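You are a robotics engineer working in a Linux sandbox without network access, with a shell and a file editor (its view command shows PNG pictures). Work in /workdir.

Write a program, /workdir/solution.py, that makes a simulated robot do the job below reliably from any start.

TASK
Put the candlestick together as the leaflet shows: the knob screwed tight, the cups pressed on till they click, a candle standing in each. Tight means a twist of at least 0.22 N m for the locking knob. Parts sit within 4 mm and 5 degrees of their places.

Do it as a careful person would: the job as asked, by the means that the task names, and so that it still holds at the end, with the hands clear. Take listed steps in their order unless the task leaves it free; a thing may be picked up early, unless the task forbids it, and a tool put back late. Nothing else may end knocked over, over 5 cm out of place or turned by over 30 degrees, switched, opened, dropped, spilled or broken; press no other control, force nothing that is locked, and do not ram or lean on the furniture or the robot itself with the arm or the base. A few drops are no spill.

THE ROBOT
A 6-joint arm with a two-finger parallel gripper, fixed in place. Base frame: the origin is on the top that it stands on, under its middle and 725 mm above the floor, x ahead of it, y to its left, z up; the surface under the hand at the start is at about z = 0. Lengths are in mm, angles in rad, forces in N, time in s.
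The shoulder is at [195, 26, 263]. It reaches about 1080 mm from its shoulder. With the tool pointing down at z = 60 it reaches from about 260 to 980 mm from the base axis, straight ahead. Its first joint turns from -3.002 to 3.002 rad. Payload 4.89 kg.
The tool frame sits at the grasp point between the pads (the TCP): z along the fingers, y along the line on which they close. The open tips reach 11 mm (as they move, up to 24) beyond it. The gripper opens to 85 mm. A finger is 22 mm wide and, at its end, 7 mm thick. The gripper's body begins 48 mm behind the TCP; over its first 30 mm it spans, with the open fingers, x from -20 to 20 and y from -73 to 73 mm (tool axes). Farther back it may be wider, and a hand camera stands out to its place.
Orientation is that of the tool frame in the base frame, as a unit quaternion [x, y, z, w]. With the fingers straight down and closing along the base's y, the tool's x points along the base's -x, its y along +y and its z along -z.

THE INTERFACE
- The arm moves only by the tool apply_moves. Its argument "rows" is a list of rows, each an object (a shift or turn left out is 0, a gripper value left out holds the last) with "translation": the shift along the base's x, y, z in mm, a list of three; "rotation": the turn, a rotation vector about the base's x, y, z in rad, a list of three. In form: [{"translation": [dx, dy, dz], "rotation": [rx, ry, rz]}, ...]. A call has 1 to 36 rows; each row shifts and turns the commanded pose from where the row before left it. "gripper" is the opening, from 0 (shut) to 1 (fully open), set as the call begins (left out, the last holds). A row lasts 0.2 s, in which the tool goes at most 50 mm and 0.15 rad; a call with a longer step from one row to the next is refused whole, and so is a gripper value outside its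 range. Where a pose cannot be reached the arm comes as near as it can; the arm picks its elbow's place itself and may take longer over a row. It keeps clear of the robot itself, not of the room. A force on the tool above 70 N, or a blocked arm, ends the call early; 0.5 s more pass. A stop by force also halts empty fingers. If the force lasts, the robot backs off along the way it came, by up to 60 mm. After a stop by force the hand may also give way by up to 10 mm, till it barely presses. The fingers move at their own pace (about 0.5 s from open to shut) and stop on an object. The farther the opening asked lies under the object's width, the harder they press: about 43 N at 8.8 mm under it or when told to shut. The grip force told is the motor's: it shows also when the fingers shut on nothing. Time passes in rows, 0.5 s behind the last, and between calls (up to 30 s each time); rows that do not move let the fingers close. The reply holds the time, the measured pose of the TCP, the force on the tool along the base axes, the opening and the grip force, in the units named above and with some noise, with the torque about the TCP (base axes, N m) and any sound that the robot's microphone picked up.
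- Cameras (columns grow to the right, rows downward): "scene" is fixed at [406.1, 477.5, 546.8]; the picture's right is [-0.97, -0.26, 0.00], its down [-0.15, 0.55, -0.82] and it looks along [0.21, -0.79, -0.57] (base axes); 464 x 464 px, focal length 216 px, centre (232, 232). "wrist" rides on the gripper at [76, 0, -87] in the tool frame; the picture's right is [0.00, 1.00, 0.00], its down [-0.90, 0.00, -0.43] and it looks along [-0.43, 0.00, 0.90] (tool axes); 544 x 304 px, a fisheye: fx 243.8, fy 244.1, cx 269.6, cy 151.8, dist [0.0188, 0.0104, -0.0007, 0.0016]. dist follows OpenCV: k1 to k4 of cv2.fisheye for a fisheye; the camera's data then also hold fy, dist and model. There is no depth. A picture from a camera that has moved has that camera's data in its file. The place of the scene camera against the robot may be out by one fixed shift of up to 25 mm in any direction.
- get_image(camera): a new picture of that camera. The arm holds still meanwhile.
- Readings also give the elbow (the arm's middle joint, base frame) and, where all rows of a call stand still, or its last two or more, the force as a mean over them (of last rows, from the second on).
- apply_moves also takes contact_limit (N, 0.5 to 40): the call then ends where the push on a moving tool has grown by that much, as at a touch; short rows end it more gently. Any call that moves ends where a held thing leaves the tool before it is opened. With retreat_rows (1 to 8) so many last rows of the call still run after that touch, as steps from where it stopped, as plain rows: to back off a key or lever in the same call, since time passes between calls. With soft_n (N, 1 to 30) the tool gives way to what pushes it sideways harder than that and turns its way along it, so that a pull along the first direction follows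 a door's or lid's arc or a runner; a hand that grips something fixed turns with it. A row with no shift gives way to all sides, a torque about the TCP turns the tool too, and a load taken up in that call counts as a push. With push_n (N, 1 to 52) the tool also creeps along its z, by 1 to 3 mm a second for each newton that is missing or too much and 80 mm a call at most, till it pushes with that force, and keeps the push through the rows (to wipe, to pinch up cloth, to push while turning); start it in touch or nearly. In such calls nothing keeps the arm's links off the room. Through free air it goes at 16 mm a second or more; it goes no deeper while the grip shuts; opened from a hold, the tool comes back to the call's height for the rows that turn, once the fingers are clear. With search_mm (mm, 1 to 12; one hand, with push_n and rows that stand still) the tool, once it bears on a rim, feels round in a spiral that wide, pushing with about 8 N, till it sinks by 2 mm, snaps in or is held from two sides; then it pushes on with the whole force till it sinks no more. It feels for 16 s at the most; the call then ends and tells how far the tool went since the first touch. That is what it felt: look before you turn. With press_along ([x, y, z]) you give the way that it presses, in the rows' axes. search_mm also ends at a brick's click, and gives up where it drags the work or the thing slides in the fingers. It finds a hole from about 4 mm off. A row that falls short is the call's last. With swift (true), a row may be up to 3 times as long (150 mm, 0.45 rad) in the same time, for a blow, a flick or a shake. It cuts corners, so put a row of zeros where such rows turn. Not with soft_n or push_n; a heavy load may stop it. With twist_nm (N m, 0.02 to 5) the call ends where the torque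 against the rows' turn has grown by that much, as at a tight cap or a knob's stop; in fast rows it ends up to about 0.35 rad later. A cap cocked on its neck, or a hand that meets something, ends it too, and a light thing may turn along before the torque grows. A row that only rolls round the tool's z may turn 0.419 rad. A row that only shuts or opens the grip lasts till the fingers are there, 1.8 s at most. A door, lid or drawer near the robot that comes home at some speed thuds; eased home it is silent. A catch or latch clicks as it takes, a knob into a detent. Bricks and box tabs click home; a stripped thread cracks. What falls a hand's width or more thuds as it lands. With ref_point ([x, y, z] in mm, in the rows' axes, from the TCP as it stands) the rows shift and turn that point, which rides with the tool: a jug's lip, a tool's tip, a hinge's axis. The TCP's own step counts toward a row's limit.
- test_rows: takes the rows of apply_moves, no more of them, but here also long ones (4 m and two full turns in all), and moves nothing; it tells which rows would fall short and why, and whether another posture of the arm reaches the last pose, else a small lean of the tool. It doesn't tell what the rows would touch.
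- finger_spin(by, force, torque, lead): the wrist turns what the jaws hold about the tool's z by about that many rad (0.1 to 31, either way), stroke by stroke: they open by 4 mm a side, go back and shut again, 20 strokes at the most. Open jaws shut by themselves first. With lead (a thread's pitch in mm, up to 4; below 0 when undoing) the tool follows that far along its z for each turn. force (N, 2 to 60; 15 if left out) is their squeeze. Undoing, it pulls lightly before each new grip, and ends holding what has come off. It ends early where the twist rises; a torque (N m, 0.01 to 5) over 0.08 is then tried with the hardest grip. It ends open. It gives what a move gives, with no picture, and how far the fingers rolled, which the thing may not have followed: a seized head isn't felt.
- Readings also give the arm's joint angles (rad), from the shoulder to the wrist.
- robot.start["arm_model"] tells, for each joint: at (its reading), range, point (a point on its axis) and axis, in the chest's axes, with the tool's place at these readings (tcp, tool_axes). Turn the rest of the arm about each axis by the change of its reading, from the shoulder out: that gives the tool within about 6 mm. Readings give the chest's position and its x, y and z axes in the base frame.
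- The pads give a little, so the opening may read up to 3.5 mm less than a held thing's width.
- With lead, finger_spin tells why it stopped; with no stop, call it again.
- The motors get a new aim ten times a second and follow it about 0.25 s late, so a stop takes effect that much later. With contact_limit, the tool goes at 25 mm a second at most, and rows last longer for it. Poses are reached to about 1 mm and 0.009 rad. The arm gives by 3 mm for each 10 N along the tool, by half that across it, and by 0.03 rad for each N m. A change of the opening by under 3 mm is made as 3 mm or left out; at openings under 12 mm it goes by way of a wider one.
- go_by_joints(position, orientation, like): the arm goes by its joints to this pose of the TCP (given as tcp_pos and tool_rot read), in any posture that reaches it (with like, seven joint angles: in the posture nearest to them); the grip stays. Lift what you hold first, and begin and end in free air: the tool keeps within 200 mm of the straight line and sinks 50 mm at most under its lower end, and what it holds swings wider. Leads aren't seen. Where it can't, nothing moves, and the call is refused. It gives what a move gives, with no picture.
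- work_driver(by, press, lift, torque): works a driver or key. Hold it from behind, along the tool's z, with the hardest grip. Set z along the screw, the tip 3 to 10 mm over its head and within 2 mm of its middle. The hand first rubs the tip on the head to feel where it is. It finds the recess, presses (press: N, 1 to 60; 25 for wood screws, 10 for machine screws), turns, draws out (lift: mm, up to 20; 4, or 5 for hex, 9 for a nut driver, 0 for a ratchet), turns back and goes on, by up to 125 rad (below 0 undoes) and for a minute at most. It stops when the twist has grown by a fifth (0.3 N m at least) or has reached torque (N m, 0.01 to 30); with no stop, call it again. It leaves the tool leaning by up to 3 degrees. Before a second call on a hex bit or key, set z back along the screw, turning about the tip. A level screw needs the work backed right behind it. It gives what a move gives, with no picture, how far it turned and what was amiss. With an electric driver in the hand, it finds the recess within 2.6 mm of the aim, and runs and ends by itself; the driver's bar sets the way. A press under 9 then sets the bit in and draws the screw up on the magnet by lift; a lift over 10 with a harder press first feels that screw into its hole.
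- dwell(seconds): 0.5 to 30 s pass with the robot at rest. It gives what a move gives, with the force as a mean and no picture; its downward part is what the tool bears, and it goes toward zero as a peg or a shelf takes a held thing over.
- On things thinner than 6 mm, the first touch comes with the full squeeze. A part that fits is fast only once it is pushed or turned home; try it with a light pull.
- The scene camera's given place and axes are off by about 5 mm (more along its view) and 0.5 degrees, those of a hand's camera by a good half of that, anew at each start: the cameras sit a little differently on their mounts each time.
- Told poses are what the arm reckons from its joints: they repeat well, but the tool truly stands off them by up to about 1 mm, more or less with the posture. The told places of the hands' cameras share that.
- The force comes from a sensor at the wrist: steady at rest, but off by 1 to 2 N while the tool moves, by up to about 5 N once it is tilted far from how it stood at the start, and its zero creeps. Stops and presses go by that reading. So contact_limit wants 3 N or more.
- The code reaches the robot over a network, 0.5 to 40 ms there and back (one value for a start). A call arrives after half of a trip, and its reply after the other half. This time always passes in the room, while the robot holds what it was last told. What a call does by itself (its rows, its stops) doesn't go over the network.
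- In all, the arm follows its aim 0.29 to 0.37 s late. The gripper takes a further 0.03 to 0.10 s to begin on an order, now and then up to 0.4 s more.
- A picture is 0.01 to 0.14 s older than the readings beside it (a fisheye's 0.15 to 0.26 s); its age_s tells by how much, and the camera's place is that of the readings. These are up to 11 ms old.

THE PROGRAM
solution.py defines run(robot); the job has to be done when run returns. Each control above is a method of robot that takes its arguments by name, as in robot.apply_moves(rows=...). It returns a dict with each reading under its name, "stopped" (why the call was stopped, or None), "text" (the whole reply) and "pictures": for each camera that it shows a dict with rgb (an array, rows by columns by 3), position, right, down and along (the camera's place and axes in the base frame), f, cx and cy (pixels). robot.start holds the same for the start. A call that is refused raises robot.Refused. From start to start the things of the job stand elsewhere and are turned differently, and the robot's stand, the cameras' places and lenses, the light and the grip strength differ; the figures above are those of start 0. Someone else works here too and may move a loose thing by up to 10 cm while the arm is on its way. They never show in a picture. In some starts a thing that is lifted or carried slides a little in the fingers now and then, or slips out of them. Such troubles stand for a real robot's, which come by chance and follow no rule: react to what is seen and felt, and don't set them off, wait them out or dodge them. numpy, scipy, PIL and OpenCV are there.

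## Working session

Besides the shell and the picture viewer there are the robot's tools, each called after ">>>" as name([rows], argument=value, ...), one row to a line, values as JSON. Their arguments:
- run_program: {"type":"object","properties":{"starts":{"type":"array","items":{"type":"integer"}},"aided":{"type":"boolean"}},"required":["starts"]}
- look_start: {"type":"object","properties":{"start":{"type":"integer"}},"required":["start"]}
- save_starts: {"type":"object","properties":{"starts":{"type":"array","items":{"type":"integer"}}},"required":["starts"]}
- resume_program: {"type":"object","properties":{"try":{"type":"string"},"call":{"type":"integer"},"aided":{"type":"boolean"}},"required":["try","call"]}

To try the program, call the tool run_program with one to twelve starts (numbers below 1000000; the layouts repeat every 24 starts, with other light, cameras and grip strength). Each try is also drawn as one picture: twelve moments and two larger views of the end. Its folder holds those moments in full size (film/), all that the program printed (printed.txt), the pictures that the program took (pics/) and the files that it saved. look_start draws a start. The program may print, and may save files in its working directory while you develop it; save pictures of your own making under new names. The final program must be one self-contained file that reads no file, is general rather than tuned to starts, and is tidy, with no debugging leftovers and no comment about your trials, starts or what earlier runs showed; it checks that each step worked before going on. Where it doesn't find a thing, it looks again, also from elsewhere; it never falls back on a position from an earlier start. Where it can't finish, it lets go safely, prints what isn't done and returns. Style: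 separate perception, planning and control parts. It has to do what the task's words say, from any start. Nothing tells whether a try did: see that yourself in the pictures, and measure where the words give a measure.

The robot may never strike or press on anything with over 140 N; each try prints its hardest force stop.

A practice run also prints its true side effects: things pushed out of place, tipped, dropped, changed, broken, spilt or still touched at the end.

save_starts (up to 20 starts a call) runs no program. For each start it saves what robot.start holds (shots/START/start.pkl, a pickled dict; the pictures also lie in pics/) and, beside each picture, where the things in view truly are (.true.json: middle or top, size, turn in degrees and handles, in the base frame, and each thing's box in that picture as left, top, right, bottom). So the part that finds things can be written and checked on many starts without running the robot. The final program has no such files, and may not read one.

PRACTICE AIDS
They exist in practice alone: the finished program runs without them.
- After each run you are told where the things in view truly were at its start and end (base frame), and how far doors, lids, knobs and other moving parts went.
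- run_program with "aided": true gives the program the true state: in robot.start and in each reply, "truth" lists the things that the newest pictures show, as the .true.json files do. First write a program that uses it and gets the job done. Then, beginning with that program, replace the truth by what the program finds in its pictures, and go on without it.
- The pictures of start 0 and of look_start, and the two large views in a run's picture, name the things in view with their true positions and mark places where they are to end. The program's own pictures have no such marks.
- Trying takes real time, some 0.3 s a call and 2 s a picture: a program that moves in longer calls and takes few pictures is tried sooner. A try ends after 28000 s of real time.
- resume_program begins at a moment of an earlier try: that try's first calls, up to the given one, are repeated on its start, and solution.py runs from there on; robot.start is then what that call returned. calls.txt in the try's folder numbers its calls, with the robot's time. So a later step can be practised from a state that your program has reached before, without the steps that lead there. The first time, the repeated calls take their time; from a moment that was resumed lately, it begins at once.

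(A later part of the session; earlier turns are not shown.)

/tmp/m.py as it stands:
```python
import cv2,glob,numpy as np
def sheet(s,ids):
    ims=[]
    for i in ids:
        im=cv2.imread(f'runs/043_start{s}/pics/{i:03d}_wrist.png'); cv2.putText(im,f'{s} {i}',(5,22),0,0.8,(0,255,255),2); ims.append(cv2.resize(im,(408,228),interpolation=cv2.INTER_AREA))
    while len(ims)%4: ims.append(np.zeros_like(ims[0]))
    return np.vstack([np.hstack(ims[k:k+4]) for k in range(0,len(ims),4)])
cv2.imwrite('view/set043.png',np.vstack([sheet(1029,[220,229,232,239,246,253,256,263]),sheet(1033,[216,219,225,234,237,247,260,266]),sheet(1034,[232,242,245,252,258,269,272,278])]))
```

View /workdir/view/set043.png

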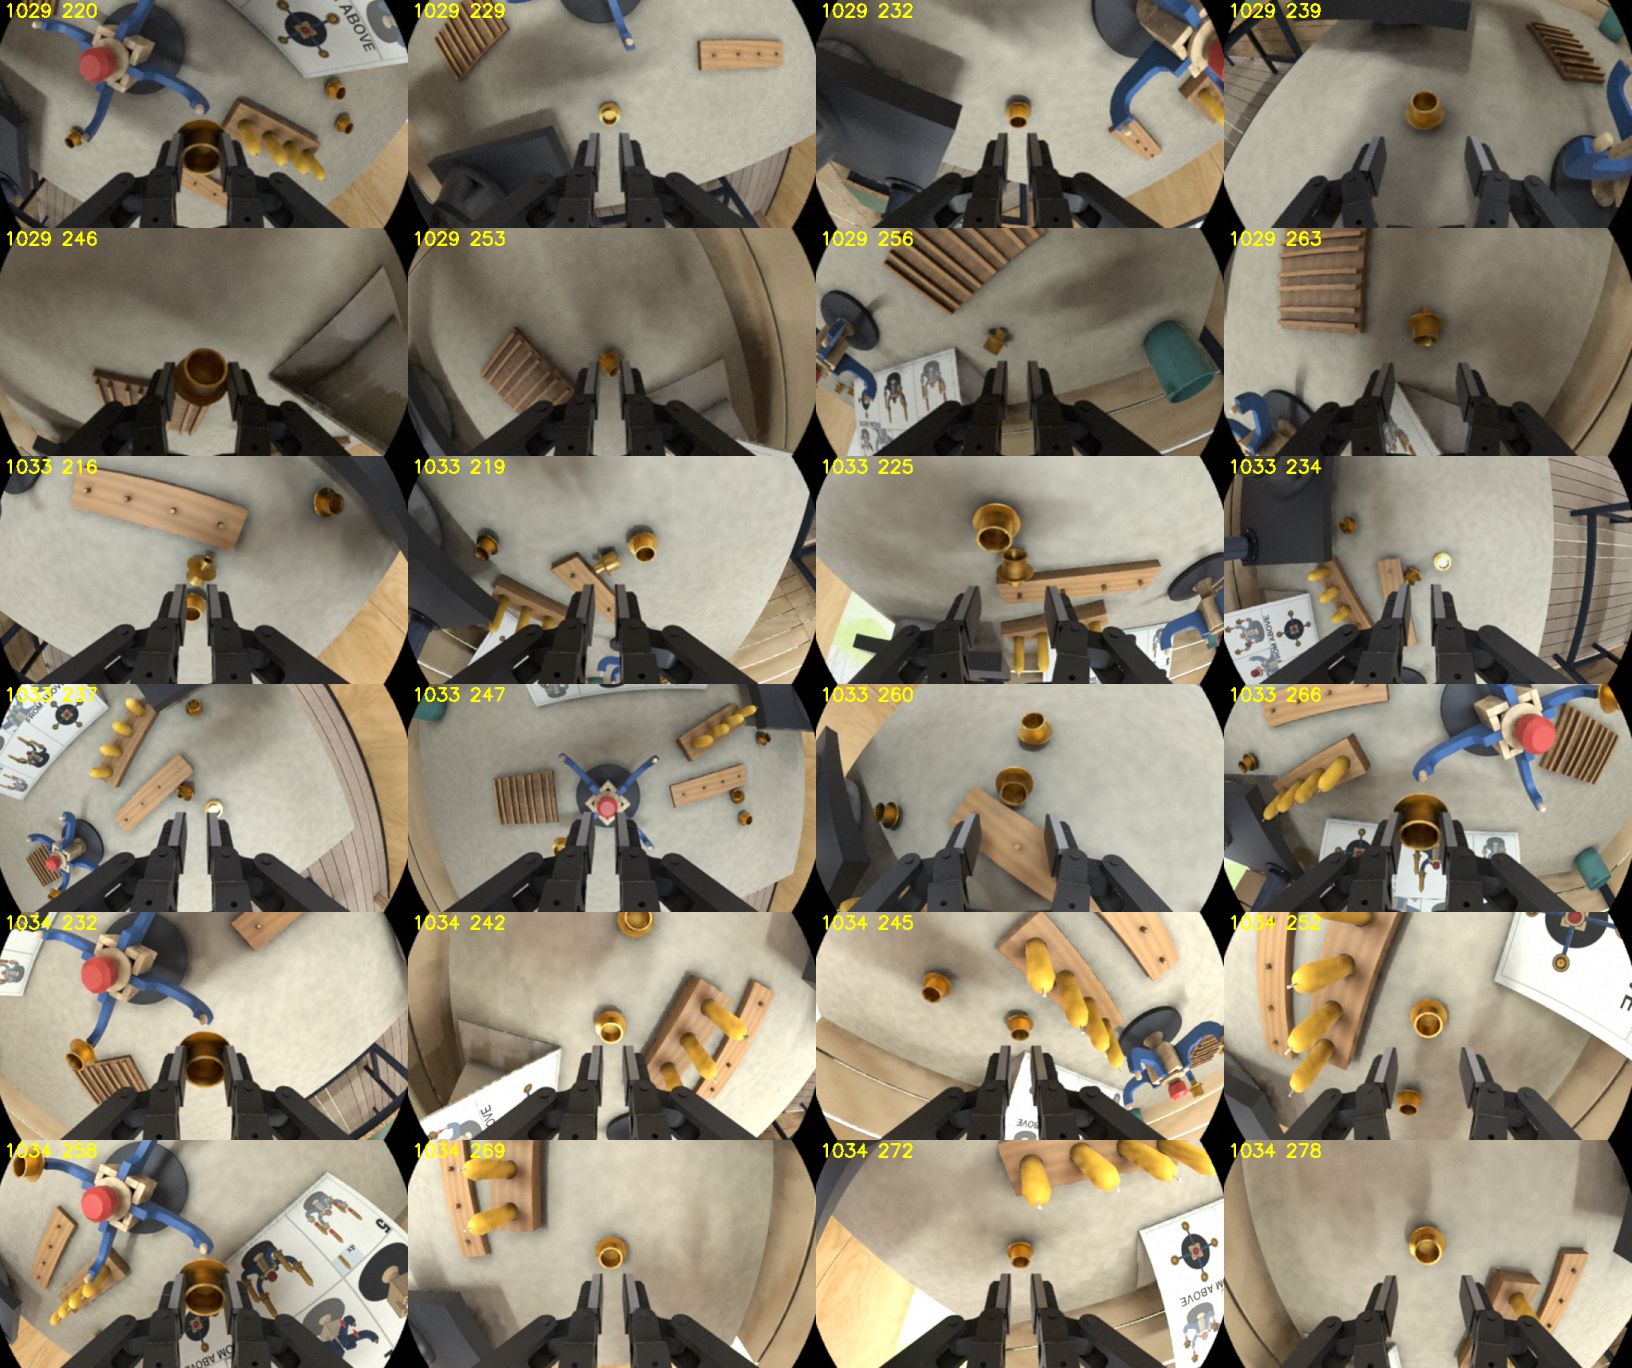

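```bash
cd /workdir && sed -i '$d' /tmp/m.py && echo "cv2.imwrite('view/set043b.png',np.vstack([sheet(1029,[269,277,284,287,291,294,300,310]),sheet(1034,[287,290,293,296,303,311,318,323])]))" >> /tmp/m.py && python3 /tmp/m.py; cmp solution.py bak/solution_042.py && echo unchanged
```

```text
unchanged
```

View /workdir/view/set043b.png

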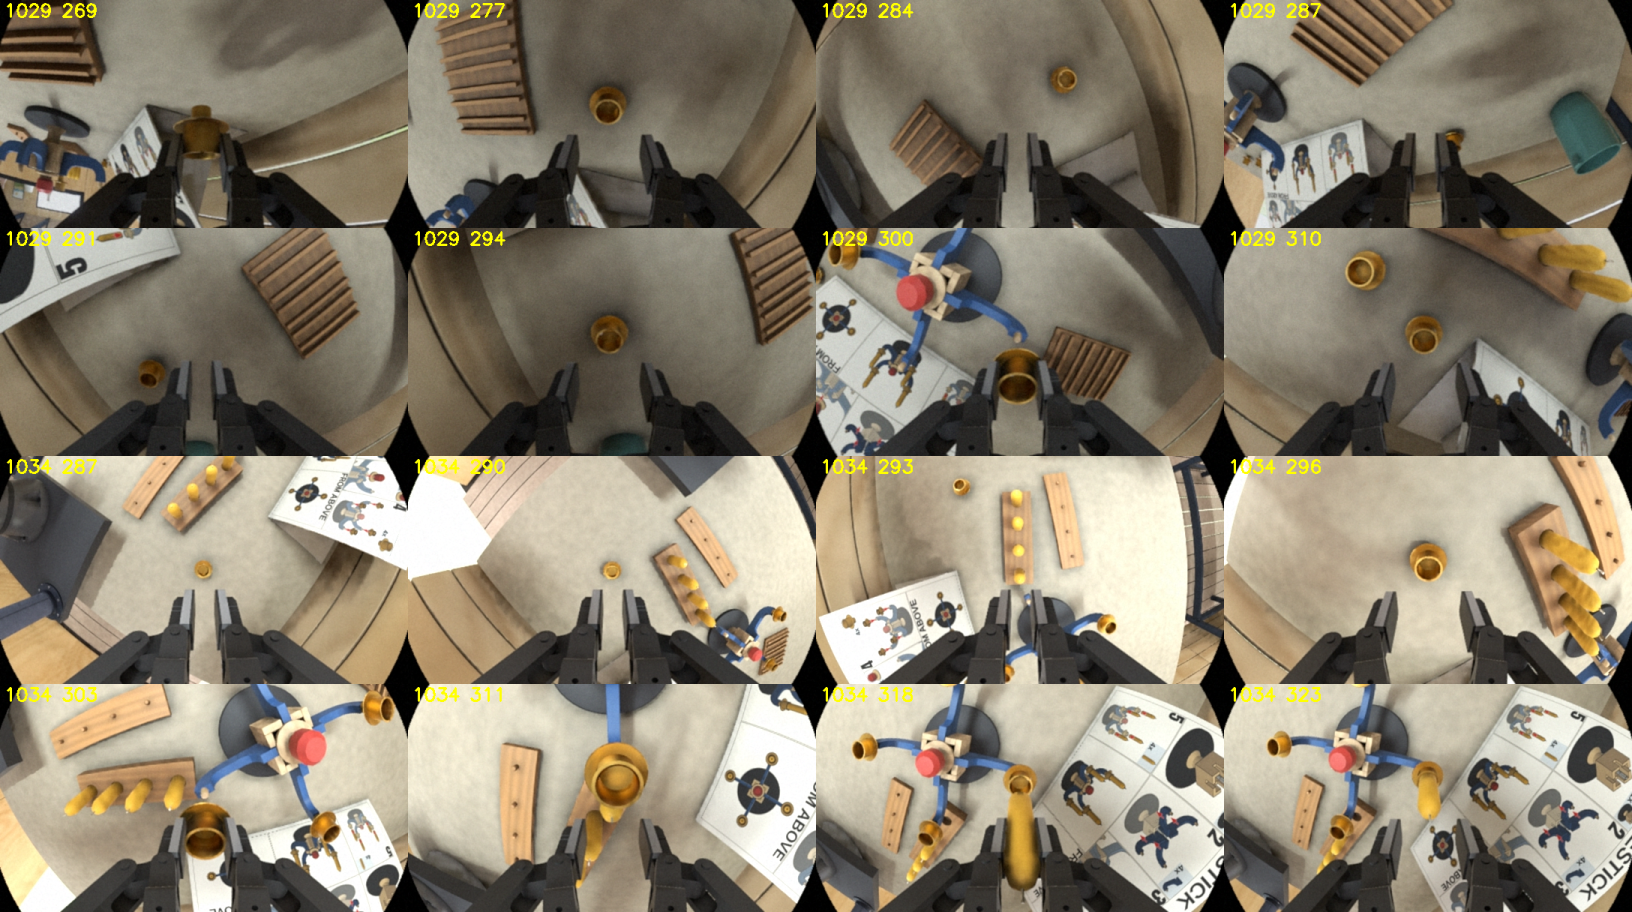

